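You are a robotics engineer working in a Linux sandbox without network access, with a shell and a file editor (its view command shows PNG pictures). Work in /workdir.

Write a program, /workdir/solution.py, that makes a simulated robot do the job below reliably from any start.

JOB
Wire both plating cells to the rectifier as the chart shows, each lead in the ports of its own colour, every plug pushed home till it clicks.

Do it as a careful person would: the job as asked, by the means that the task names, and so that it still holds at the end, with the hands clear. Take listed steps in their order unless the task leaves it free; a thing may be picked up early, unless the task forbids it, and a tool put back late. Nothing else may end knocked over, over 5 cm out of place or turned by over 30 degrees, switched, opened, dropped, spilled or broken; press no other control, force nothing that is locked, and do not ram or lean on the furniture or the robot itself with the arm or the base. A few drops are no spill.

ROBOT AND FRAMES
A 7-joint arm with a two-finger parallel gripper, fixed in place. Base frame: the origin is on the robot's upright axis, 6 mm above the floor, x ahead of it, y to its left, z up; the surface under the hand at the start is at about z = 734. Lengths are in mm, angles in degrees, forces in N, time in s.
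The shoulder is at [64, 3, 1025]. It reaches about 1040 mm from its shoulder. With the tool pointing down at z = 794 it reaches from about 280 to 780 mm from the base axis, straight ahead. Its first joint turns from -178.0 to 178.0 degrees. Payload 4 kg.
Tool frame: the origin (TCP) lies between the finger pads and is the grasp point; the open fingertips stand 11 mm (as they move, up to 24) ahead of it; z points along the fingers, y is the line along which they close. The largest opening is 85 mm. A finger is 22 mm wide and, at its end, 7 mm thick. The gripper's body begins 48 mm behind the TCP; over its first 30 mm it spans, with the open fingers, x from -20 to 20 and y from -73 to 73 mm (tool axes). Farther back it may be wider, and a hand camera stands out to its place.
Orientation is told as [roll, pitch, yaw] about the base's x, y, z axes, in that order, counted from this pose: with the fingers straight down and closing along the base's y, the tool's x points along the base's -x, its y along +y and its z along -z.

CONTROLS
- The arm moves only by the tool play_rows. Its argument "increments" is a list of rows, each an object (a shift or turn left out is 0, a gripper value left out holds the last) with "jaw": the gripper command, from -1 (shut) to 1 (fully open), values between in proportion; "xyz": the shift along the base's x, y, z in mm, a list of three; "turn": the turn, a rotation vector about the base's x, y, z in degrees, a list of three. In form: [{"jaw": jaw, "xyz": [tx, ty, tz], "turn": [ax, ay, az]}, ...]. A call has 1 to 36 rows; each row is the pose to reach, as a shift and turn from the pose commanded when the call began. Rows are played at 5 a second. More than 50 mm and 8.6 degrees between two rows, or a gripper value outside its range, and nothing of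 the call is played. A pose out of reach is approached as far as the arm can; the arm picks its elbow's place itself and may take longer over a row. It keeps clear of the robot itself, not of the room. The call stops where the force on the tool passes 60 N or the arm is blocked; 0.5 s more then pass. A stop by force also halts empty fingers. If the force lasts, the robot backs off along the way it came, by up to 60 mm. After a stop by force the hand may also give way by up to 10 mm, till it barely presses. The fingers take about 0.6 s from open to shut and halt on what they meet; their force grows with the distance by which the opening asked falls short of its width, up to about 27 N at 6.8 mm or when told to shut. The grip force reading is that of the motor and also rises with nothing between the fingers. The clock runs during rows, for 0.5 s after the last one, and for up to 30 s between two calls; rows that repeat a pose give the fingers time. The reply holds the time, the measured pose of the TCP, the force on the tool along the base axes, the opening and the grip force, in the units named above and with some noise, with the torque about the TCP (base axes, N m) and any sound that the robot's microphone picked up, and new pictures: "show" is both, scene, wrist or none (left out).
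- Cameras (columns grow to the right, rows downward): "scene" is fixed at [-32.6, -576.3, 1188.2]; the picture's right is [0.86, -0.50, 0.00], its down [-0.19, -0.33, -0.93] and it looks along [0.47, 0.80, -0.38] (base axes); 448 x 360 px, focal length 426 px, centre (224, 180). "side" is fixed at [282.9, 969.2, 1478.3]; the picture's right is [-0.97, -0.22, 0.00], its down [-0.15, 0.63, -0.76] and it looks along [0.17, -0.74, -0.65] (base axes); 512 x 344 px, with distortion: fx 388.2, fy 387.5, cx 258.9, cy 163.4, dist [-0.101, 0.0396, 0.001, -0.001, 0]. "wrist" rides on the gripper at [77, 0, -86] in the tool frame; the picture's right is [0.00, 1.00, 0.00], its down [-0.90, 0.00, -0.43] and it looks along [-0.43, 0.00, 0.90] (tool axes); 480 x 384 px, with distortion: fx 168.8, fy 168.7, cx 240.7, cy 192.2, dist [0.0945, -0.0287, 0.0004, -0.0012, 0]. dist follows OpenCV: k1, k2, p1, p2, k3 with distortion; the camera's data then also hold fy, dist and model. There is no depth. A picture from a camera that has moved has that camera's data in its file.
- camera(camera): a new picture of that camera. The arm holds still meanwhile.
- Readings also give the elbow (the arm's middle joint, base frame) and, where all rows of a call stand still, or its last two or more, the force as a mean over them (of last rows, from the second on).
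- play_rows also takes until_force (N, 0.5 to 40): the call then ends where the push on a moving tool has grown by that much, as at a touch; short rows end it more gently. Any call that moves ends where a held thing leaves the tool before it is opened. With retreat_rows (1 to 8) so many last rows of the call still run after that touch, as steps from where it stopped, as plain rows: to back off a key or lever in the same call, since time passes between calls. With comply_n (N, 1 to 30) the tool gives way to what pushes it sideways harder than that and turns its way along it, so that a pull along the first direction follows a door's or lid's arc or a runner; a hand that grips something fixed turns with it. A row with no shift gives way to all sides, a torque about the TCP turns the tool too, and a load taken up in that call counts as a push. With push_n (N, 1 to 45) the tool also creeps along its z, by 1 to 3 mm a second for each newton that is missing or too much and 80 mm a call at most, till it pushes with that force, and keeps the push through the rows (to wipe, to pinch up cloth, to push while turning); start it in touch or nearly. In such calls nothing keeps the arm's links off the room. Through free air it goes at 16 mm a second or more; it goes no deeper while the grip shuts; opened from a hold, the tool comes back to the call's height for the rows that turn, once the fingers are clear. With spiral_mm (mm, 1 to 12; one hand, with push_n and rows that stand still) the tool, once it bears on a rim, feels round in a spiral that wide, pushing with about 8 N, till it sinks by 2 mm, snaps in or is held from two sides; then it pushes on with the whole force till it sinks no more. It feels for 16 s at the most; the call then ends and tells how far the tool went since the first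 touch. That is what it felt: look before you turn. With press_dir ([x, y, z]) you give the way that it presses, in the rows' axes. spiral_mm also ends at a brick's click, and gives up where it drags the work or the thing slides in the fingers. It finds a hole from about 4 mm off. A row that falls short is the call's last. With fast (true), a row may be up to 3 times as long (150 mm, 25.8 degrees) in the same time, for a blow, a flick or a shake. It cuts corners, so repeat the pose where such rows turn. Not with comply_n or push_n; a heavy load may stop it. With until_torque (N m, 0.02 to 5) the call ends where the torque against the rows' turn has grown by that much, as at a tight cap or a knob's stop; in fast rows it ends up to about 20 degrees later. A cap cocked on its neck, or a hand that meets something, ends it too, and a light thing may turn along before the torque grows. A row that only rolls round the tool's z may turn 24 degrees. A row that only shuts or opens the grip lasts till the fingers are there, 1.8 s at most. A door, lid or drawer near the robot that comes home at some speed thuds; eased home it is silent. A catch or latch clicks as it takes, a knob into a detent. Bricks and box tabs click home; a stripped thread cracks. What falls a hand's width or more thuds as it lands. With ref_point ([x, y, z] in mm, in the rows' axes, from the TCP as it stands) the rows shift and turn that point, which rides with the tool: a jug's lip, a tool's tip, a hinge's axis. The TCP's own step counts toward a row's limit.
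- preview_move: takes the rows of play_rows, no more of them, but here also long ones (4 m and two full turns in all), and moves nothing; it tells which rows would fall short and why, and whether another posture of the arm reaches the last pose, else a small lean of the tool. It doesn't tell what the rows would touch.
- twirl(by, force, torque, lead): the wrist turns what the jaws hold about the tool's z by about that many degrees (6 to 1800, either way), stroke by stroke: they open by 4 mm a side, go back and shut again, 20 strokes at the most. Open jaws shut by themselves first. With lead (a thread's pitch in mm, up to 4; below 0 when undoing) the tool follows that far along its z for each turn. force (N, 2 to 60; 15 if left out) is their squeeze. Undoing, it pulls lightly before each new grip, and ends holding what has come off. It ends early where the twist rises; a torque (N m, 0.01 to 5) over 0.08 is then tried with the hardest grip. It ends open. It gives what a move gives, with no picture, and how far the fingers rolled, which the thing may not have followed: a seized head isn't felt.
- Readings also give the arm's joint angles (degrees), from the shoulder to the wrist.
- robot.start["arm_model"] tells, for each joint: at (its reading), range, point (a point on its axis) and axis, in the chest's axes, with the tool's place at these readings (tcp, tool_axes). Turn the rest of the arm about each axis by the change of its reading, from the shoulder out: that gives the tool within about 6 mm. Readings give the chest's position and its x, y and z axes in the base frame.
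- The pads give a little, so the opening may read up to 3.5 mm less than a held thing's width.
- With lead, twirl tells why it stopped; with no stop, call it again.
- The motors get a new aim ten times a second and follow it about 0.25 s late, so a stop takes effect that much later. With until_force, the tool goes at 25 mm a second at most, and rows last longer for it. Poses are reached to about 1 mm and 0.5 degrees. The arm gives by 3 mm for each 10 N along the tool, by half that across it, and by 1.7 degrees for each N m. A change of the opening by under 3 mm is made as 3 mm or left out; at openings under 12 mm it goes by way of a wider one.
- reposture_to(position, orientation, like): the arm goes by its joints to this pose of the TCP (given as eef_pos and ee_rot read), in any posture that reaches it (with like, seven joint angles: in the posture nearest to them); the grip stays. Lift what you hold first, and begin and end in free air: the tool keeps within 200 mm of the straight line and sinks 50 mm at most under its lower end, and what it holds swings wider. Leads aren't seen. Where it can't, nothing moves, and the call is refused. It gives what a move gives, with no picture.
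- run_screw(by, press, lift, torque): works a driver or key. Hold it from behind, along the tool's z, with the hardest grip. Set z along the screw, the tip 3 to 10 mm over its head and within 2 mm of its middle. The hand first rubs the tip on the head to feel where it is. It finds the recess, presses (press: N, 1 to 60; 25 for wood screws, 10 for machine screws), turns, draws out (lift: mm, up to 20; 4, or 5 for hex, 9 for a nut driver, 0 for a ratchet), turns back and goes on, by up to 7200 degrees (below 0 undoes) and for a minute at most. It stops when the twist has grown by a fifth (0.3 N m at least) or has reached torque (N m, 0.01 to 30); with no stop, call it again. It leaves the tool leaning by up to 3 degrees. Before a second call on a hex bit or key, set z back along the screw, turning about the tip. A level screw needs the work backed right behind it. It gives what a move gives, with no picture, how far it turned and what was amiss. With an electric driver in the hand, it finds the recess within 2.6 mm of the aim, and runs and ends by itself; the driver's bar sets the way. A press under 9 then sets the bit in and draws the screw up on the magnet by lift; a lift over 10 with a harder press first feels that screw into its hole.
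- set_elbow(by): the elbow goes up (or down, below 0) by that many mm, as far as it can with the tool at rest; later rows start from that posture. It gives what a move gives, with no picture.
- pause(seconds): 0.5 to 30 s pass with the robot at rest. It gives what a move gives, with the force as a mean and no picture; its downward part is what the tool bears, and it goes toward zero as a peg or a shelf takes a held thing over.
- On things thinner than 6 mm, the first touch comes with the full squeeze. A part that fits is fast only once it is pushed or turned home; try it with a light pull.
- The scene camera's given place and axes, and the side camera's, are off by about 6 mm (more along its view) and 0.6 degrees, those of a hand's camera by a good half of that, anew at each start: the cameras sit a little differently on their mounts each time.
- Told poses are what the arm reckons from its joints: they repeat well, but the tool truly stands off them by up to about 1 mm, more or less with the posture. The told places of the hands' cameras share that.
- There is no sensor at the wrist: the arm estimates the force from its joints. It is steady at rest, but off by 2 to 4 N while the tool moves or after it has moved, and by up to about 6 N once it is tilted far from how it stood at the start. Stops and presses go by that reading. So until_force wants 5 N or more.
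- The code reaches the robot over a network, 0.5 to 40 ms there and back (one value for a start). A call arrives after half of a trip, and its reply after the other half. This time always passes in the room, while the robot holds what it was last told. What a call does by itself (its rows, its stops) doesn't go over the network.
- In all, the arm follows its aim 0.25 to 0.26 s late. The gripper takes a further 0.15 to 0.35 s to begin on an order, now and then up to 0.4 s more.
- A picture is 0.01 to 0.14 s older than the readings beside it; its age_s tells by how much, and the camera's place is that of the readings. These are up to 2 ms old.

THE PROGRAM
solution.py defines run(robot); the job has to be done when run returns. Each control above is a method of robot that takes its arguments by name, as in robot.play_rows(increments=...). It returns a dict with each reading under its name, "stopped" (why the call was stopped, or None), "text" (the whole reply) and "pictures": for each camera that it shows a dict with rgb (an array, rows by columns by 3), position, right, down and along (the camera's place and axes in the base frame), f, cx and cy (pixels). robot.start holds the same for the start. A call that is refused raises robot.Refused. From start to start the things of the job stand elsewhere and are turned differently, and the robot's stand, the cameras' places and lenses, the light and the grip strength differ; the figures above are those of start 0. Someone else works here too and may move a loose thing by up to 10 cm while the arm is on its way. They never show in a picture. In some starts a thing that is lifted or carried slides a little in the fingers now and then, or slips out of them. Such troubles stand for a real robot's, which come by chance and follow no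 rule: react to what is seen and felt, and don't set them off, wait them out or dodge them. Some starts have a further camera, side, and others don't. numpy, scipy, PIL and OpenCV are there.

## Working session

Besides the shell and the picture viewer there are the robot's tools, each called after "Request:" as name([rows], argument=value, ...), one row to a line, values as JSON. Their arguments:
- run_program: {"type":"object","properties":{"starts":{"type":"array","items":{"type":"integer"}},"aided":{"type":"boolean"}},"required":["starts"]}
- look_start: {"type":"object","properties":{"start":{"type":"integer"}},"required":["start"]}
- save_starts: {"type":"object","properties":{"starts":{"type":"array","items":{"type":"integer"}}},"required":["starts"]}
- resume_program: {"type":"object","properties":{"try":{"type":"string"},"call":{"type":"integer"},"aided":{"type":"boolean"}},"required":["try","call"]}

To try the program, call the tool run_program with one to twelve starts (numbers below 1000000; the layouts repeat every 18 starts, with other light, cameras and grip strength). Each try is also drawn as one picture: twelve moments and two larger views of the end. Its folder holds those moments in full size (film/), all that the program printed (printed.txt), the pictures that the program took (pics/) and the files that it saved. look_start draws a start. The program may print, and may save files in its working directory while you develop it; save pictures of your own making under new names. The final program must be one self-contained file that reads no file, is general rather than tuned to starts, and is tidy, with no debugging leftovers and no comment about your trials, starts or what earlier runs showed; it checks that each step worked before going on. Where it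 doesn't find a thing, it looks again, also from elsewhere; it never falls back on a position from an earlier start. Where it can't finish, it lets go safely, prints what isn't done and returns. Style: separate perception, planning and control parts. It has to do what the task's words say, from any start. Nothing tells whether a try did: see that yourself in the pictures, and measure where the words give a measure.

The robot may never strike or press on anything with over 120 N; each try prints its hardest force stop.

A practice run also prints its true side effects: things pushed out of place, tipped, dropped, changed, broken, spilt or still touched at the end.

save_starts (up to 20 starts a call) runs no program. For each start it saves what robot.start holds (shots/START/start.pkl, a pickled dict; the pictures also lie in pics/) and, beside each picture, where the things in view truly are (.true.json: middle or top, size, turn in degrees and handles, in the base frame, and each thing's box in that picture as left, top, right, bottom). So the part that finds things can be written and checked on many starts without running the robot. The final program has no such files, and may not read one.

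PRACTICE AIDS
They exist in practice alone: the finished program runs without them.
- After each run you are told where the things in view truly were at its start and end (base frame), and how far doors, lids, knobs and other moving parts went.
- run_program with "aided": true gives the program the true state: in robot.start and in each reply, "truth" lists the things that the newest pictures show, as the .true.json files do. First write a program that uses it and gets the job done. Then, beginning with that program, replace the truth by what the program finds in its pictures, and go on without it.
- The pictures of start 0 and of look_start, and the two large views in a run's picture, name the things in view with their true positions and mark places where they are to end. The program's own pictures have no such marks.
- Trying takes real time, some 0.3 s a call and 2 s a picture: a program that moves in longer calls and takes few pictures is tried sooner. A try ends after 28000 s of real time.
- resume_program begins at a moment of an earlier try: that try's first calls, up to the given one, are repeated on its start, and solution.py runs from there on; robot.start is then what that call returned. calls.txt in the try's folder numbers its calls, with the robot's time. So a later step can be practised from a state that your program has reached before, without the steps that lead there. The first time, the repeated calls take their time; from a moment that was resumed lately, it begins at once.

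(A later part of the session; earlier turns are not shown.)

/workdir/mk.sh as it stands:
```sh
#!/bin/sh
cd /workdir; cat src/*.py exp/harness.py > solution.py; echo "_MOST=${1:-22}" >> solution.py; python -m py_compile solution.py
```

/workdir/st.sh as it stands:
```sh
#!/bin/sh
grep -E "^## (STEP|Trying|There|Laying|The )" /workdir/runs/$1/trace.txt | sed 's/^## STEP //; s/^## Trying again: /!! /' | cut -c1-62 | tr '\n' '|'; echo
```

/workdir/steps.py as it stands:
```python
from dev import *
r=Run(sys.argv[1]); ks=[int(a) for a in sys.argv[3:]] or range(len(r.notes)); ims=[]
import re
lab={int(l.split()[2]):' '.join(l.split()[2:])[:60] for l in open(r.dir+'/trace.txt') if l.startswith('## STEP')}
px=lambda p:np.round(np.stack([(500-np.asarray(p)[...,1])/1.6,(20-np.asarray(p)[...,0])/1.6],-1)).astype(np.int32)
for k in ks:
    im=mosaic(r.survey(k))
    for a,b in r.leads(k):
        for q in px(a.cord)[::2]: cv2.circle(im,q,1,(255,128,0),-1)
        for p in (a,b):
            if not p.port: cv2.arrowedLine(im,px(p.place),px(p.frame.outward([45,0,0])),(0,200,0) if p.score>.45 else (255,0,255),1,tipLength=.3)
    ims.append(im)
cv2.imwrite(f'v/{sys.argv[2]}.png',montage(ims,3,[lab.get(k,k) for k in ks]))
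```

Request:
resume_program(try="023_start102", call=241)

```text
start 102: the program ran to its end; ended at 1576 s after 397 calls; force stops 0; side effects: none; picture: runs/028_start102/film.png
truly, at the start (base frame, mm): black lead middle [418.0, 555.0, 749.0]; black plug middle [528.0, 606.0, 752.0], turned -84.0 degrees; black plug middle [537.0, 527.0, 752.0], turned -84.0 degrees; yellow lead middle [248.0, 188.0, 748.0]; yellow plug middle [335.0, 273.0, 752.0], turned -65.0 degrees; yellow plug middle [370.0, 201.0, 752.0], turned -65.0 degrees; red lead middle [390.0, 230.0, 750.0]; red plug middle [498.0, 291.0, 752.0], turned -83.0 degrees; red plug middle [509.0, 212.0, 752.0], turned -83.0 degrees; yellow lead middle [443.0, 106.0, 749.0]; yellow plug middle [564.0, 119.0, 752.0], turned -103.0 degrees; yellow plug middle [546.0, 41.0, 752.0], turned -103.0 degrees; black lead middle [395.0, -63.0, 749.0]; black plug middle [509.0, -20.0, 752.0], turned -89.0 degrees; black plug middle [511.0, -100.0, 752.0], turned -89.0 degrees; red lead middle [378.0, -247.0, 749.0]
truly, at the end (base frame, mm): black lead middle [324.0, 487.0, 766.0]; black plug middle [486.0, 440.0, 785.0], turned -85.0 degrees; black plug middle [270.0, 544.0, 753.0], turned -21.0 degrees; yellow lead middle [261.0, 185.0, 748.0]; yellow plug middle [340.0, 274.0, 752.0], turned -66.0 degrees; yellow plug middle [395.0, 182.0, 752.0], turned -73.0 degrees; red lead middle [450.0, 234.0, 768.0]; red plug middle [497.0, 353.0, 786.0], turned -83.0 degrees; red plug middle [598.0, 177.0, 785.0], turned -84.0 degrees; yellow lead middle [473.0, -6.0, 765.0]; yellow plug middle [614.0, 38.0, 785.0], turned -83.0 degrees; yellow plug middle [547.0, -76.0, 785.0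], turned -83.0 degrees; black lead middle [489.0, -42.0, 768.0]; black plug middle [609.0, 78.0, 785.0], turned -83.0 degrees; black plug middle [557.0, -164.0, 785.0], turned -84.0 degrees; red lead middle [423.0, -166.0, 758.0]
29 Trying again: the lead could not be moved: stopped in row 8: the force on the tool changed by as much as was asked.
85 Trying again: the fingers came down on something.
141 Trying again: the fingers came down on something.
398 Not done: the yellow port of the zinc cell is empty; the black port of the zinc channel is empty; the yellow port of the zinc channel is empty; the red port of the nickel channel is empty.
steps 12 real 1045 cpu 267
```

```bash
cd /workdir && ./st.sh 028_start102; python steps.py 028_start102 a 2 5 6; ./mk.sh 50; cp -r src src_v4
```

```text
0 SHIFT b(-191,349,74)k0(-197,336,49)>(-262,223,-90) g12/0/5|!! the lead could not be moved: stopped in row 8: the force on|1 SHIFT b(-177,355,28)k0(-161,363,3)>(-253,203,-45) g0/0/1|2 SHIFT b(-282,216,106)k0(-285,226,106)>(-305,410,-45) g0/0/1|!! the fingers came down on something.|3 SHIFT b(-283,213,102)k0(-285,227,77)>(-311,475,+0) g-12/0/1|4 SHIFT b(-295,428,60)k0(-290,437,60)>(-277,480,+0) g0/0/1|!! the fingers came down on something.|5 SHIFT b(-299,425,53)k0(-299,425,78)>(-285,468,-45) g0/0/1|6 SHIFT r(-205,-273,31)k0(-205,-273,31)>(-249,-264,+0) g0/0/1|7 b(-133,-234,-5)>-303|8 y(-83,-97,-19)>-215|9 y(-58,-27,14)>-110|10 b(-126,-156,15)>-70|11 r(-162,-341,23)>-259L-230|
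```

View /workdir/v/a.png

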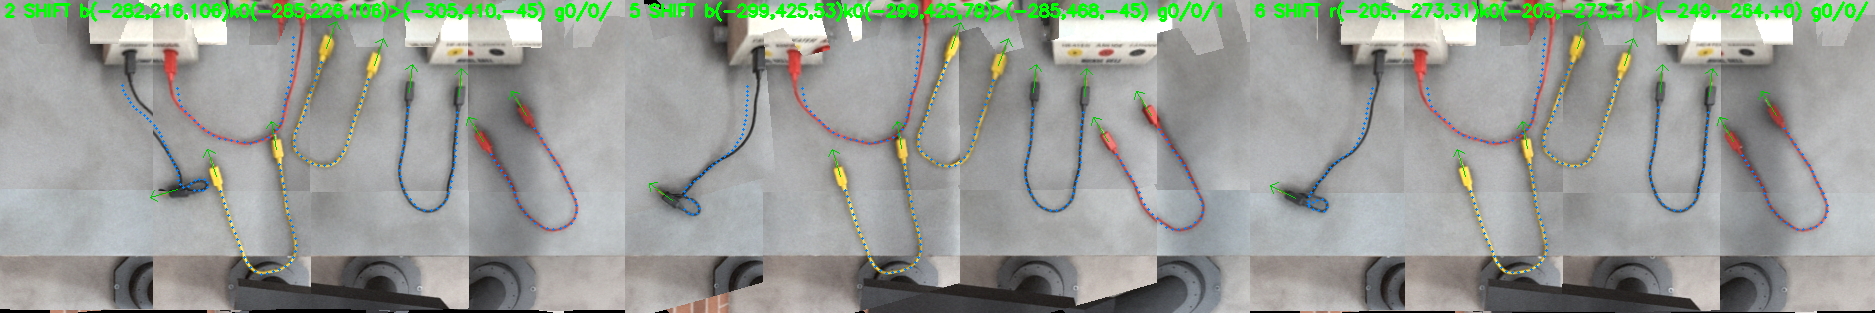

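Request:
run_program(starts=[156,175,142,161,108,91,93,130,114,115,101,123])

```text
start 156: the program ran to its end; ended at 1143 s after 582 calls; force stops 0; side effects: none; picture: runs/029_start156/film.png
truly, at the start (base frame, mm): black lead middle [418.0, 555.0, 752.0]; black plug middle [528.0, 606.0, 756.0], turned -84.0 degrees; black plug middle [537.0, 527.0, 756.0], turned -84.0 degrees; yellow lead middle [248.0, 188.0, 752.0]; yellow plug middle [335.0, 273.0, 756.0], turned -65.0 degrees; yellow plug middle [370.0, 201.0, 756.0], turned -65.0 degrees; red lead middle [390.0, 230.0, 754.0]; red plug middle [498.0, 291.0, 756.0], turned -83.0 degrees; red plug middle [509.0, 212.0, 756.0], turned -83.0 degrees; yellow lead middle [443.0, 106.0, 752.0]; yellow plug middle [564.0, 119.0, 756.0], turned -103.0 degrees; yellow plug middle [546.0, 41.0, 756.0], turned -103.0 degrees; black lead middle [395.0, -63.0, 752.0]; black plug middle [509.0, -20.0, 756.0], turned -89.0 degrees; black plug middle [511.0, -100.0, 756.0], turned -89.0 degrees; red lead middle [378.0, -247.0, 752.0]
truly, at the end (base frame, mm): black lead middle [452.0, 308.0, 777.0]; black plug middle [593.0, 217.0, 788.0], turned -83.0 degrees; black plug middle [487.0, 440.0, 789.0], turned -83.0 degrees; yellow lead middle [446.0, 285.0, 770.0]; yellow plug middle [492.0, 396.0, 789.0], turned -83.0 degrees; yellow plug middle [588.0, 257.0, 789.0], turned -83.0 degrees; red lead middle [450.0, 234.0, 769.0]; red plug middle [497.0, 353.0, 789.0], turned -83.0 degrees; red plug middle [598.0, 177.0, 789.0], turned -84.0 degrees; yellow lead middle [474.0, -6.0, 768.0]; yellow plug middle [614.0, 38.0, 789.0], turned -83.0 degrees; yellow plug middle [547.0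, -76.0, 789.0], turned -84.0 degrees; black lead middle [489.0, -41.0, 770.0]; black plug middle [609.0, 78.0, 789.0], turned -83.0 degrees; black plug middle [557.0, -164.0, 789.0], turned -84.0 degrees; red lead middle [483.0, 0.0, 773.0]
583 Both cells are wired, and every plug clicked home.
steps 14 real 1923 cpu 275

start 175: the program ran to its end; ended at 1338 s after 634 calls; force stops 0; side effects: none; picture: runs/029_start175/film.png
truly, at the start (base frame, mm): black lead middle [471.0, 513.0, 735.0]; black plug middle [563.0, 593.0, 739.0], turned -68.0 degrees; black plug middle [592.0, 519.0, 739.0], turned -68.0 degrees; yellow lead middle [361.0, 354.0, 735.0]; yellow plug middle [479.0, 384.0, 739.0], turned -95.0 degrees; yellow plug middle [472.0, 305.0, 739.0], turned -95.0 degrees; red lead middle [351.0, 216.0, 735.0]; red plug middle [467.0, 253.0, 739.0], turned -91.0 degrees; red plug middle [466.0, 173.0, 739.0], turned -91.0 degrees; yellow lead middle [432.0, 114.0, 735.0]; yellow plug middle [540.0, 175.0, 739.0], turned -82.0 degrees; yellow plug middle [551.0, 96.0, 739.0], turned -82.0 degrees; black lead middle [433.0, 19.0, 735.0]; black plug middle [550.0, 52.0, 739.0], turned -93.0 degrees; black plug middle [545.0, -28.0, 739.0], turned -93.0 degrees; red lead middle [438.0, -139.0, 735.0]
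truly, at the end (base frame, mm): black lead middle [498.0, 311.0, 762.0]; black plug middle [639.0, 221.0, 772.0], turned -84.0 degrees; black plug middle [532.0, 443.0, 772.0], turned -83.0 degrees; yellow lead middle [493.0, 285.0, 752.0]; yellow plug middle [537.0, 400.0, 772.0], turned -83.0 degrees; yellow plug middle [634.0, 260.0, 772.0], turned -83.0 degrees; red lead middle [494.0, 245.0, 753.0]; red plug middle [542.0, 356.0, 772.0], turned -83.0 degrees; red plug middle [644.0, 181.0, 772.0], turned -83.0 degrees; yellow lead middle [519.0, -9.0, 752.0]; yellow plug middle [660.0, 42.0, 772.0], turned -83.0 degrees; yellow plug middle [593.0, -73.0, 772.0], turned -83.0 degrees; black lead middle [537.0, -31.0, 753.0]; black plug middle [655.0, 81.0, 772.0], turned -83.0 degrees; black plug middle [604.0, -160.0, 772.0], turned -84.0 degrees; red lead middle [530.0, 0.0, 751.0]
635 Both cells are wired, and every plug clicked home.
steps 16 real 2119 cpu 310

start 142: the program ran to its end; ended at 1207 s after 591 calls; force stops 0; side effects: none; picture: runs/029_start142/film.png
truly, at the start (base frame, mm): black lead middle [201.0, 605.0, 750.0]; black plug middle [242.0, 720.0, 754.0], turned -39.0 degrees; black plug middle [304.0, 670.0, 754.0], turned -39.0 degrees; yellow lead middle [377.0, 416.0, 750.0]; yellow plug middle [449.0, 515.0, 754.0], turned -54.0 degrees; yellow plug middle [494.0, 448.0, 754.0], turned -56.0 degrees; red lead middle [276.0, 383.0, 751.0]; red plug middle [363.0, 469.0, 754.0], turned -64.0 degrees; red plug middle [397.0, 397.0, 754.0], turned -65.0 degrees; yellow lead middle [397.0, 281.0, 752.0]; yellow plug middle [481.0, 378.0, 754.0], turned -57.0 degrees; yellow plug middle [510.0, 303.0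, 754.0], turned -57.0 degrees; black lead middle [410.0, 186.0, 751.0]; black plug middle [502.0, 246.0, 754.0], turned -83.0 degrees; black plug middle [540.0, 177.0, 754.0], turned -76.0 degrees; red lead middle [571.0, -61.0, 750.0]
truly, at the end (base frame, mm): black lead middle [353.0, 493.0, 771.0]; black plug middle [328.0, 632.0, 787.0], turned -58.0 degrees; black plug middle [521.0, 478.0, 787.0], turned -58.0 degrees; yellow lead middle [348.0, 480.0, 770.0]; yellow plug middle [351.0, 595.0, 787.0], turned -57.0 degrees; yellow plug middle [499.0, 512.0, 787.0], turned -58.0 degrees; red lead middle [383.0, 433.0, 766.0]; red plug middle [375.0, 558.0, 787.0], turned -57.0 degrees; red plug middle [542.0, 444.0, 787.0], turned -58.0 degrees; yellow lead middle [524.0, 218.0, 768.0]; yellow plug middle [617.0, 326.0, 787.0], turned -57.0 degrees; yellow plug middle [607.0, 194.0, 787.0], turned -58.0 degrees; black lead middle [550.0, 193.0, 766.0]; black plug middle [596.0, 359.0, 787.0], turned -57.0 degrees; black plug middle [654.0, 119.0, 787.0], turned -58.0 degrees; red lead middle [515.0, 235.0, 773.0]
592 Both cells are wired, and every plug clicked home.
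steps 15 real 2041 cpu 290

start 161: the program ran to its end; ended at 1185 s after 602 calls; force stops 0; side effects: none; picture: runs/029_start161/film.png
truly, at the start (base frame, mm): black lead middle [286.0, 429.0, 744.0]; black plug middle [407.0, 443.0, 748.0], turned -103.0 degrees; black plug middle [390.0, 365.0, 748.0], turned -103.0 degrees; yellow lead middle [323.0, 245.0, 744.0]; yellow plug middle [422.0, 316.0, 748.0], turned -73.0 degrees; yellow plug middle [445.0, 239.0, 748.0], turned -73.0 degrees; red lead middle [453.0, 172.0, 745.0]; red plug middle [552.0, 244.0, 748.0], turned -73.0 degrees; red plug middle [575.0, 167.0, 748.0], turned -73.0 degrees; yellow lead middle [386.0, 110.0, 744.0]; yellow plug middle [492.0, 170.0, 748.0], turned -80.0 degrees; yellow plug middle [506.0, 91.0, 748.0], turned -80.0 degrees; black lead middle [405.0, -39.0, 744.0]; black plug middle [504.0, 31.0, 748.0], turned -74.0 degrees; black plug middle [526.0, -45.0, 748.0], turned -74.0 degrees; red lead middle [454.0, -223.0, 744.0]
truly, at the end (base frame, mm): black lead middle [482.0, 349.0, 762.0]; black plug middle [517.0, 485.0, 781.0], turned -82.0 degrees; black plug middle [628.0, 264.0, 782.0], turned -82.0 degrees; yellow lead middle [473.0, 338.0, 761.0]; yellow plug middle [523.0, 441.0, 781.0], turned -82.0 degrees; yellow plug middle [622.0, 304.0, 781.0], turned -82.0 degrees; red lead middle [484.0, 280.0, 762.0]; red plug middle [529.0, 398.0, 781.0], turned -82.0 degrees; red plug middle [633.0, 225.0, 781.0], turned -82.0 degrees; yellow lead middle [513.0, 41.0, 761.0]; yellow plug middle [652.0, 86.0, 781.0], turned -82.0 degrees; yellow plug middle [588.0, -30.0, 781.0], turned -82.0 degrees; black lead middle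 [530.0, 5.0, 761.0]; black plug middle [647.0, 125.0, 781.0], turned -82.0 degrees; black plug middle [600.0, -117.0, 781.0], turned -83.0 degrees; red lead middle [531.0, 46.0, 776.0]
603 Both cells are wired, and every plug clicked home.
steps 15 real 1993 cpu 284

start 108: the program ran to its end; ended at 1629 s after 747 calls; force stops 0; side effects: none; picture: runs/029_start108/film.png
truly, at the start (base frame, mm): black lead middle [263.0, 468.0, 743.0]; black plug middle [370.0, 526.0, 749.0], turned -80.0 degrees; black plug middle [383.0, 448.0, 749.0], turned -80.0 degrees; yellow lead middle [379.0, 481.0, 751.0]; yellow plug middle [492.0, 520.0, 749.0], turned -90.0 degrees; yellow plug middle [492.0, 440.0, 749.0], turned -90.0 degrees; red lead middle [449.0, 294.0, 745.0]; red plug middle [539.0, 377.0, 749.0], turned -67.0 degrees; red plug middle [570.0, 303.0, 749.0], turned -67.0 degrees; yellow lead middle [352.0, 288.0, 745.0]; yellow plug middle [474.0, 294.0, 749.0], turned -106.0 degrees; yellow plug middle [451.0, 217.0, 749.0], turned -106.0 degrees; black lead middle [442.0, 99.0, 745.0]; black plug middle [527.0, 187.0, 749.0], turned -63.0 degrees; black plug middle [563.0, 116.0, 749.0], turned -63.0 degrees; red lead middle [352.0, -153.0, 745.0]
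truly, at the end (base frame, mm): black lead middle [494.0, 413.0, 770.0]; black plug middle [548.0, 543.0, 781.0], turned -90.0 degrees; black plug middle [629.0, 309.0, 781.0], turned -90.0 degrees; yellow lead middle [484.0, 425.0, 765.0]; yellow plug middle [548.0, 499.0, 781.0], turned -90.0 degrees; yellow plug middle [629.0, 349.0, 781.0], turned -90.0 degrees; red lead middle [489.0, 344.0, 761.0]; red plug middle [549.0, 455.0, 781.0], turned -90.0 degrees; red plug middle [629.0, 269.0, 781.0], turned -90.0 degrees; yellow lead middle [485.0, 103.0, 762.0]; yellow plug middle [629.0, 129.0, 781.0], turned -90.0 degrees; yellow plug middle [550.0, 23.0, 781.0], turned -90.0 degrees; black lead middle [502.0, 59.0, 764.0]; black plug middle [629.0, 169.0, 782.0], turned -90.0 degrees; black plug middle [550.0, -65.0, 782.0], turned -90.0 degrees; red lead middle [496.0, 107.0, 761.0]
86 Trying again: the black plug is no longer where it was seen.
603 Trying again: the lead could not be moved: stopped in row 18: the force on the tool changed by as much as was asked.
631 Trying again: the lead could not be moved: stopped in row 9: the force on the tool changed by as much as was asked.
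657 Trying again: the fingers came down on something.
748 Both cells are wired, and every plug clicked home.
steps 21 real 2438 cpu 365

start 91: the program ran to its end; ended at 1213 s after 595 calls; force stops 0; side effects: none; picture: runs/029_start91/film.png
truly, at the start (base frame, mm): black lead middle [104.0, 517.0, 736.0]; black plug middle [153.0, 629.0, 740.0], turned -43.0 degrees; black plug middle [211.0, 574.0, 740.0], turned -43.0 degrees; yellow lead middle [198.0, 348.0, 736.0]; yellow plug middle [273.0, 444.0, 740.0], turned -57.0 degrees; yellow plug middle [316.0, 377.0, 740.0], turned -57.0 degrees; red lead middle [283.0, 439.0, 736.0]; red plug middle [396.0, 486.0, 740.0], turned -86.0 degrees; red plug middle [401.0, 406.0, 740.0], turned -86.0 degrees; yellow lead middle [423.0, 331.0, 736.0]; yellow plug middle [471.0, 443.0, 740.0], turned -42.0 degrees; yellow plug middle [530.0, 389.0, 740.0], turned -42.0 degrees; black lead middle [322.0, 195.0, 736.0]; black plug middle [404.0, 284.0, 740.0], turned -62.0 degrees; black plug middle [442.0, 213.0, 740.0], turned -62.0 degrees; red lead middle [510.0, 39.0, 736.0]
truly, at the end (base frame, mm): black lead middle [326.0, 531.0, 757.0]; black plug middle [295.0, 670.0, 773.0], turned -55.0 degrees; black plug middle [495.0, 524.0, 773.0], turned -55.0 degrees; yellow lead middle [322.0, 519.0, 756.0]; yellow plug middle [320.0, 633.0, 773.0], turned -55.0 degrees; yellow plug middle [472.0, 557.0, 773.0], turned -55.0 degrees; red lead middle [359.0, 473.0, 752.0]; red plug middle [346.0, 597.0, 773.0], turned -55.0 degrees; red plug middle [518.0, 491.0, 773.0], turned -55.0 degrees; yellow lead middle [497.0, 269.0, 752.0]; yellow plug middle [598.0, 377.0, 773.0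], turned -55.0 degrees; yellow plug middle [594.0, 244.0, 773.0], turned -55.0 degrees; black lead middle [524.0, 248.0, 759.0]; black plug middle [575.0, 409.0, 773.0], turned -55.0 degrees; black plug middle [644.0, 172.0, 773.0], turned -55.0 degrees; red lead middle [500.0, 282.0, 758.0]
596 Both cells are wired, and every plug clicked home.
steps 15 real 2039 cpu 305

start 93: the program ran to its end; ended at 1281 s after 619 calls; force stops 0; side effects: none; picture: runs/029_start93/film.png
truly, at the start (base frame, mm): black lead middle [316.0, 351.0, 733.0]; black plug middle [437.0, 344.0, 739.0], turned -112.0 degrees; black plug middle [407.0, 270.0, 739.0], turned -112.0 degrees; yellow lead middle [439.0, 292.0, 735.0]; yellow plug middle [556.0, 327.0, 739.0], turned -92.0 degrees; yellow plug middle [553.0, 247.0, 739.0], turned -92.0 degrees; red lead middle [486.0, 119.0, 735.0]; red plug middle [590.0, 183.0, 739.0], turned -78.0 degrees; red plug middle [607.0, 105.0, 739.0], turned -78.0 degrees; yellow lead middle [478.0, -2.0, 735.0]; yellow plug middle [597.0, 25.0, 739.0], turned -96.0 degrees; yellow plug middle [588.0, -54.0, 739.0], turned -96.0 degrees; black lead middle [288.0, -104.0, 735.0]; black plug middle [401.0, -59.0, 739.0], turned -87.0 degrees; black plug middle [405.0, -139.0, 739.0], turned -87.0 degrees; red lead middle [280.0, -211.0, 735.0]
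truly, at the end (base frame, mm): black lead middle [534.0, 226.0, 757.0]; black plug middle [607.0, 345.0, 772.0], turned -98.0 degrees; black plug middle [651.0, 102.0, 772.0], turned -99.0 degrees; yellow lead middle [523.0, 219.0, 751.0]; yellow plug middle [600.0, 302.0, 772.0], turned -98.0 degrees; yellow plug middle [657.0, 142.0, 772.0], turned -99.0 degrees; red lead middle [517.0, 160.0, 752.0]; red plug middle [594.0, 259.0, 772.0], turned -99.0 degrees; red plug middle [645.0, 63.0, 772.0], turned -99.0 degrees; yellow lead middle [478.0, -80.0, 751.0]; yellow plug middle [624.0, -76.0, 772.0], turned -99.0 degrees; yellow plug middle [529.0, -169.0, 772.0], turned -99.0 degrees; black lead middle [482.0, -117.0, 759.0]; black plug middle [630.0, -36.0, 772.0], turned -98.0 degrees; black plug middle [516.0, -255.0, 772.0], turned -99.0 degrees; red lead middle [487.0, -77.0, 756.0]
620 Both cells are wired, and every plug clicked home.
steps 16 real 2137 cpu 336

start 130: the program ran to its end; ended at 1233 s after 608 calls; force stops 0; side effects: none; picture: runs/029_start130/film.png
truly, at the start (base frame, mm): black lead middle [199.0, 438.0, 732.0]; black plug middle [306.0, 495.0, 741.0], turned -81.0 degrees; black plug middle [319.0, 416.0, 741.0], turned -81.0 degrees; yellow lead middle [460.0, 360.0, 737.0]; yellow plug middle [568.0, 416.0, 741.0], turned -82.0 degrees; yellow plug middle [579.0, 337.0, 741.0], turned -82.0 degrees; red lead middle [496.0, 286.0, 739.0]; red plug middle [598.0, 303.0, 741.0], turned -82.0 degrees; red plug middle [610.0, 223.0, 741.0], turned -82.0 degrees; yellow lead middle [409.0, 212.0, 737.0]; yellow plug middle [508.0, 284.0, 741.0], turned -73.0 degrees; yellow plug middle [531.0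, 207.0, 741.0], turned -73.0 degrees; black lead middle [411.0, 65.0, 737.0]; black plug middle [525.0, 110.0, 741.0], turned -88.0 degrees; black plug middle [528.0, 30.0, 741.0], turned -88.0 degrees; red lead middle [427.0, -128.0, 737.0]
truly, at the end (base frame, mm): black lead middle [464.0, 435.0, 760.0]; black plug middle [487.0, 575.0, 773.0], turned -77.0 degrees; black plug middle [618.0, 365.0, 774.0], turned -77.0 degrees; yellow lead middle [456.0, 429.0, 753.0]; yellow plug middle [497.0, 532.0, 774.0], turned -77.0 degrees; yellow plug middle [609.0, 404.0, 774.0], turned -77.0 degrees; red lead middle [471.0, 379.0, 753.0]; red plug middle [507.0, 489.0, 774.0], turned -77.0 degrees; red plug middle [627.0, 326.0, 774.0], turned -77.0 degrees; yellow lead middle [525.0, 134.0, 753.0]; yellow plug middle [659.0, 190.0, 774.0], turned -77.0 degrees; yellow plug middle [605.0, 68.0, 774.0], turned -77.0 degrees; black lead middle [544.0, 98.0, 754.0]; black plug middle [650.0, 229.0, 774.0], turned -77.0 degrees; black plug middle [625.0, -17.0, 774.0], turned -77.0 degrees; red lead middle [532.0, 138.0, 758.0]
507 Trying again: the lead could not be moved: stopped in row 15: the held thing left the tool.
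609 Both cells are wired, and every plug clicked home.
steps 15 real 2087 cpu 296

start 114: the program ran to its end; ended at 1194 s after 590 calls; force stops 0; side effects: none; picture: runs/029_start114/film.png
truly, at the start (base frame, mm): black lead middle [360.0, 365.0, 744.0]; black plug middle [465.0, 427.0, 748.0], turned -79.0 degrees; black plug middle [481.0, 348.0, 748.0], turned -79.0 degrees; yellow lead middle [347.0, 247.0, 744.0]; yellow plug middle [461.0, 289.0, 748.0], turned -89.0 degrees; yellow plug middle [462.0, 209.0, 748.0], turned -89.0 degrees; red lead middle [383.0, 49.0, 745.0]; red plug middle [498.0, 88.0, 748.0], turned -89.0 degrees; red plug middle [498.0, 8.0, 748.0], turned -91.0 degrees; yellow lead middle [463.0, 35.0, 744.0]; yellow plug middle [582.0, 58.0, 748.0], turned -99.0 degrees; yellow plug middle [571.0, -21.0, 748.0], turned -98.0 degrees; black lead middle [379.0, -51.0, 744.0]; black plug middle [499.0, -80.0, 748.0], turned -123.0 degrees; black plug middle [454.0, -146.0, 748.0], turned -124.0 degrees; red lead middle [446.0, -299.0, 744.0]
truly, at the end (base frame, mm): black lead middle [497.0, 239.0, 769.0]; black plug middle [554.0, 369.0, 781.0], turned -91.0 degrees; black plug middle [629.0, 133.0, 781.0], turned -92.0 degrees; yellow lead middle [488.0, 230.0, 761.0]; yellow plug middle [553.0, 325.0, 781.0], turned -91.0 degrees; yellow plug middle [630.0, 173.0, 781.0], turned -91.0 degrees; red lead middle [490.0, 172.0, 761.0]; red plug middle [552.0, 281.0, 781.0], turned -91.0 degrees; red plug middle [629.0, 93.0, 781.0], turned -91.0 degrees; yellow lead middle [489.0, -57.0, 761.0]; yellow plug middle [626.0, -47.0, 781.0], turned -91.0 degrees; yellow plug middle [544.0,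 -151.0, 781.0], turned -91.0 degrees; black lead middle [492.0, -107.0, 762.0]; black plug middle [627.0, -7.0, 781.0], turned -91.0 degrees; black plug middle [542.0, -239.0, 781.0], turned -92.0 degrees; red lead middle [495.0, -69.0, 772.0]
591 Both cells are wired, and every plug clicked home.
steps 15 real 1987 cpu 287

start 115: the program ran to its end; ended at 1290 s after 631 calls; force stops 0; side effects: none; picture: runs/029_start115/film.png
truly, at the start (base frame, mm): black lead middle [351.0, 410.0, 739.0]; black plug middle [471.0, 434.0, 743.0], turned -98.0 degrees; black plug middle [460.0, 355.0, 743.0], turned -98.0 degrees; yellow lead middle [329.0, 250.0, 739.0]; yellow plug middle [437.0, 306.0, 743.0], turned -82.0 degrees; yellow plug middle [449.0, 227.0, 743.0], turned -82.0 degrees; red lead middle [440.0, 200.0, 739.0]; red plug middle [565.0, 235.0, 743.0], turned -115.0 degrees; red plug middle [531.0, 163.0, 743.0], turned -115.0 degrees; yellow lead middle [414.0, -13.0, 739.0]; yellow plug middle [511.0, 60.0, 743.0], turned -72.0 degrees; yellow plug middle [536.0, -16.0, 743.0], turned -72.0 degrees; black lead middle [383.0, -180.0, 739.0]; black plug middle [450.0, -78.0, 743.0], turned -53.0 degrees; black plug middle [499.0, -141.0, 743.0], turned -52.0 degrees; red lead middle [445.0, -329.0, 739.0]
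truly, at the end (base frame, mm): black lead middle [506.0, 260.0, 759.0]; black plug middle [552.0, 393.0, 776.0], turned -86.0 degrees; black plug middle [646.0, 165.0, 776.0], turned -87.0 degrees; yellow lead middle [496.0, 252.0, 758.0]; yellow plug middle [555.0, 349.0, 776.0], turned -86.0 degrees; yellow plug middle [643.0, 204.0, 776.0], turned -87.0 degrees; red lead middle [512.0, 173.0, 754.0]; red plug middle [557.0, 305.0, 776.0], turned -86.0 degrees; red plug middle [639.0, 124.0, 775.0], turned -86.0 degrees; yellow lead middle [517.0, -84.0, 754.0]; yellow plug middle [656.0, -15.0, 776.0], turned -87.0 degrees; yellow plug middle [583.0, -126.0, 776.0], turned -87.0 degrees; black lead middle [527.0, -86.0, 756.0]; black plug middle [654.0, 24.0, 776.0], turned -86.0 degrees; black plug middle [588.0, -214.0, 776.0], turned -87.0 degrees; red lead middle [533.0, -46.0, 769.0]
465 Trying again: the lead could not be moved: stopped in row 8: the force on the tool changed by as much as was asked.
632 Both cells are wired, and every plug clicked home.
steps 16 real 2151 cpu 304

start 101: the program ran to its end; ended at 1126 s after 571 calls; force stops 0; side effects: none; picture: runs/029_start101/film.png
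truly, at the start (base frame, mm): black lead middle [141.0, 567.0, 747.0]; black plug middle [224.0, 655.0, 750.0], turned -63.0 degrees; black plug middle [261.0, 584.0, 750.0], turned -63.0 degrees; yellow lead middle [193.0, 437.0, 747.0]; yellow plug middle [271.0, 531.0, 750.0], turned -59.0 degrees; yellow plug middle [312.0, 462.0, 751.0], turned -59.0 degrees; red lead middle [298.0, 475.0, 747.0]; red plug middle [352.0, 585.0, 750.0], turned -46.0 degrees; red plug middle [409.0, 527.0, 750.0], turned -46.0 degrees; yellow lead middle [337.0, 356.0, 747.0]; yellow plug middle [390.0, 465.0, 750.0], turned -45.0 degrees; yellow plug middle [447.0, 409.0, 750.0], turned -45.0 degrees; black lead middle [337.0, 213.0, 747.0]; black plug middle [439.0, 280.0, 750.0], turned -76.0 degrees; black plug middle [459.0, 203.0, 750.0], turned -76.0 degrees; red lead middle [482.0, 61.0, 747.0]
truly, at the end (base frame, mm): black lead middle [273.0, 574.0, 766.0]; black plug middle [233.0, 709.0, 783.0], turned -51.0 degrees; black plug middle [441.0, 577.0, 783.0], turned -52.0 degrees; yellow lead middle [269.0, 561.0, 764.0]; yellow plug middle [260.0, 675.0, 783.0], turned -51.0 degrees; yellow plug middle [416.0, 608.0, 783.0], turned -51.0 degrees; red lead middle [311.0, 517.0, 761.0]; red plug middle [288.0, 641.0, 783.0], turned -51.0 degrees; red plug middle [466.0, 546.0, 783.0], turned -51.0 degrees; yellow lead middle [469.0, 320.0, 776.0]; yellow plug middle [554.0, 436.0, 783.0], turned -51.0 degrees; yellow plug middle [558.0, 303.0, 783.0], turned -51.0 degrees; black lead middle [490.0, 304.0, 762.0]; black plug middle [529.0, 467.0, 783.0], turned -51.0 degrees; black plug middle [612.0, 235.0, 783.0], turned -52.0 degrees; red lead middle [460.0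, 334.0, 785.0]
572 Both cells are wired, and every plug clicked home.
steps 14 real 1983 cpu 297

start 123: the program ran to its end; ended at 1405 s after 683 calls; force stops 0; side effects: none; picture: runs/029_start123/film.png
truly, at the start (base frame, mm): black lead middle [406.0, 323.0, 752.0]; black plug middle [510.0, 387.0, 756.0], turned -78.0 degrees; black plug middle [527.0, 309.0, 756.0], turned -78.0 degrees; yellow lead middle [368.0, 266.0, 753.0]; yellow plug middle [489.0, 252.0, 756.0], turned -115.0 degrees; yellow plug middle [454.0, 181.0, 756.0], turned -116.0 degrees; red lead middle [371.0, 112.0, 752.0]; red plug middle [492.0, 129.0, 756.0], turned -101.0 degrees; red plug middle [477.0, 51.0, 756.0], turned -101.0 degrees; yellow lead middle [337.0, -33.0, 752.0]; yellow plug middle [451.0, 10.0, 756.0], turned -89.0 degrees; yellow plug middle [453.0, -70.0, 756.0], turned -89.0 degrees; black lead middle [299.0, -156.0, 752.0]; black plug middle [412.0, -111.0, 756.0], turned -87.0 degrees; black plug middle [416.0, -191.0, 756.0], turned -87.0 degrees; red lead middle [345.0, -269.0, 752.0]
truly, at the end (base frame, mm): black lead middle [527.0, 201.0, 772.0]; black plug middle [598.0, 325.0, 789.0], turned -98.0 degrees; black plug middle [645.0, 82.0, 789.0], turned -98.0 degrees; yellow lead middle [515.0, 194.0, 771.0]; yellow plug middle [592.0, 281.0, 789.0], turned -98.0 degrees; yellow plug middle [651.0, 122.0, 788.0], turned -98.0 degrees; red lead middle [511.0, 138.0, 768.0]; red plug middle [586.0, 237.0, 788.0], turned -98.0 degrees; red plug middle [640.0, 42.0, 789.0], turned -98.0 degrees; yellow lead middle [475.0, -102.0, 768.0]; yellow plug middle [621.0, -96.0, 788.0], turned -98.0 degrees; yellow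 plug middle [527.0, -190.0, 788.0], turned -98.0 degrees; black lead middle [479.0, -140.0, 775.0]; black plug middle [626.0, -57.0, 788.0], turned -98.0 degrees; black plug middle [515.0, -277.0, 788.0], turned -98.0 degrees; red lead middle [484.0, -99.0, 774.0]
684 Both cells are wired, and every plug clicked home.
steps 17 real 2277 cpu 337
```

```bash
cd /workdir && ls src && cat src/*.py > solution.py && python -m py_compile solution.py && wc solution.py && awk 'length>120' solution.py | head && grep -n -i -E "debug|trial|truth|open\(|imwrite|pickle|start [0-9]|earlier|TODO|XXX" solution.py | head -30; python -m pyflakes solution.py 2>&1 | head; python -m pycodestyle --max-line-length=120 solution.py 2>&1 | head
```

```text
00_head.py
10_models.py
20_view.py
30_panels.py
40_leads.py
50_planning.py
52_cords.py
54_holds.py
56_order.py
58_shift.py
60_arm.py
65_hand.py
70_job.py
 1861 10646 90384 solution.py
python3.13: No module named pyflakes
python3.13: No module named pycodestyle
```

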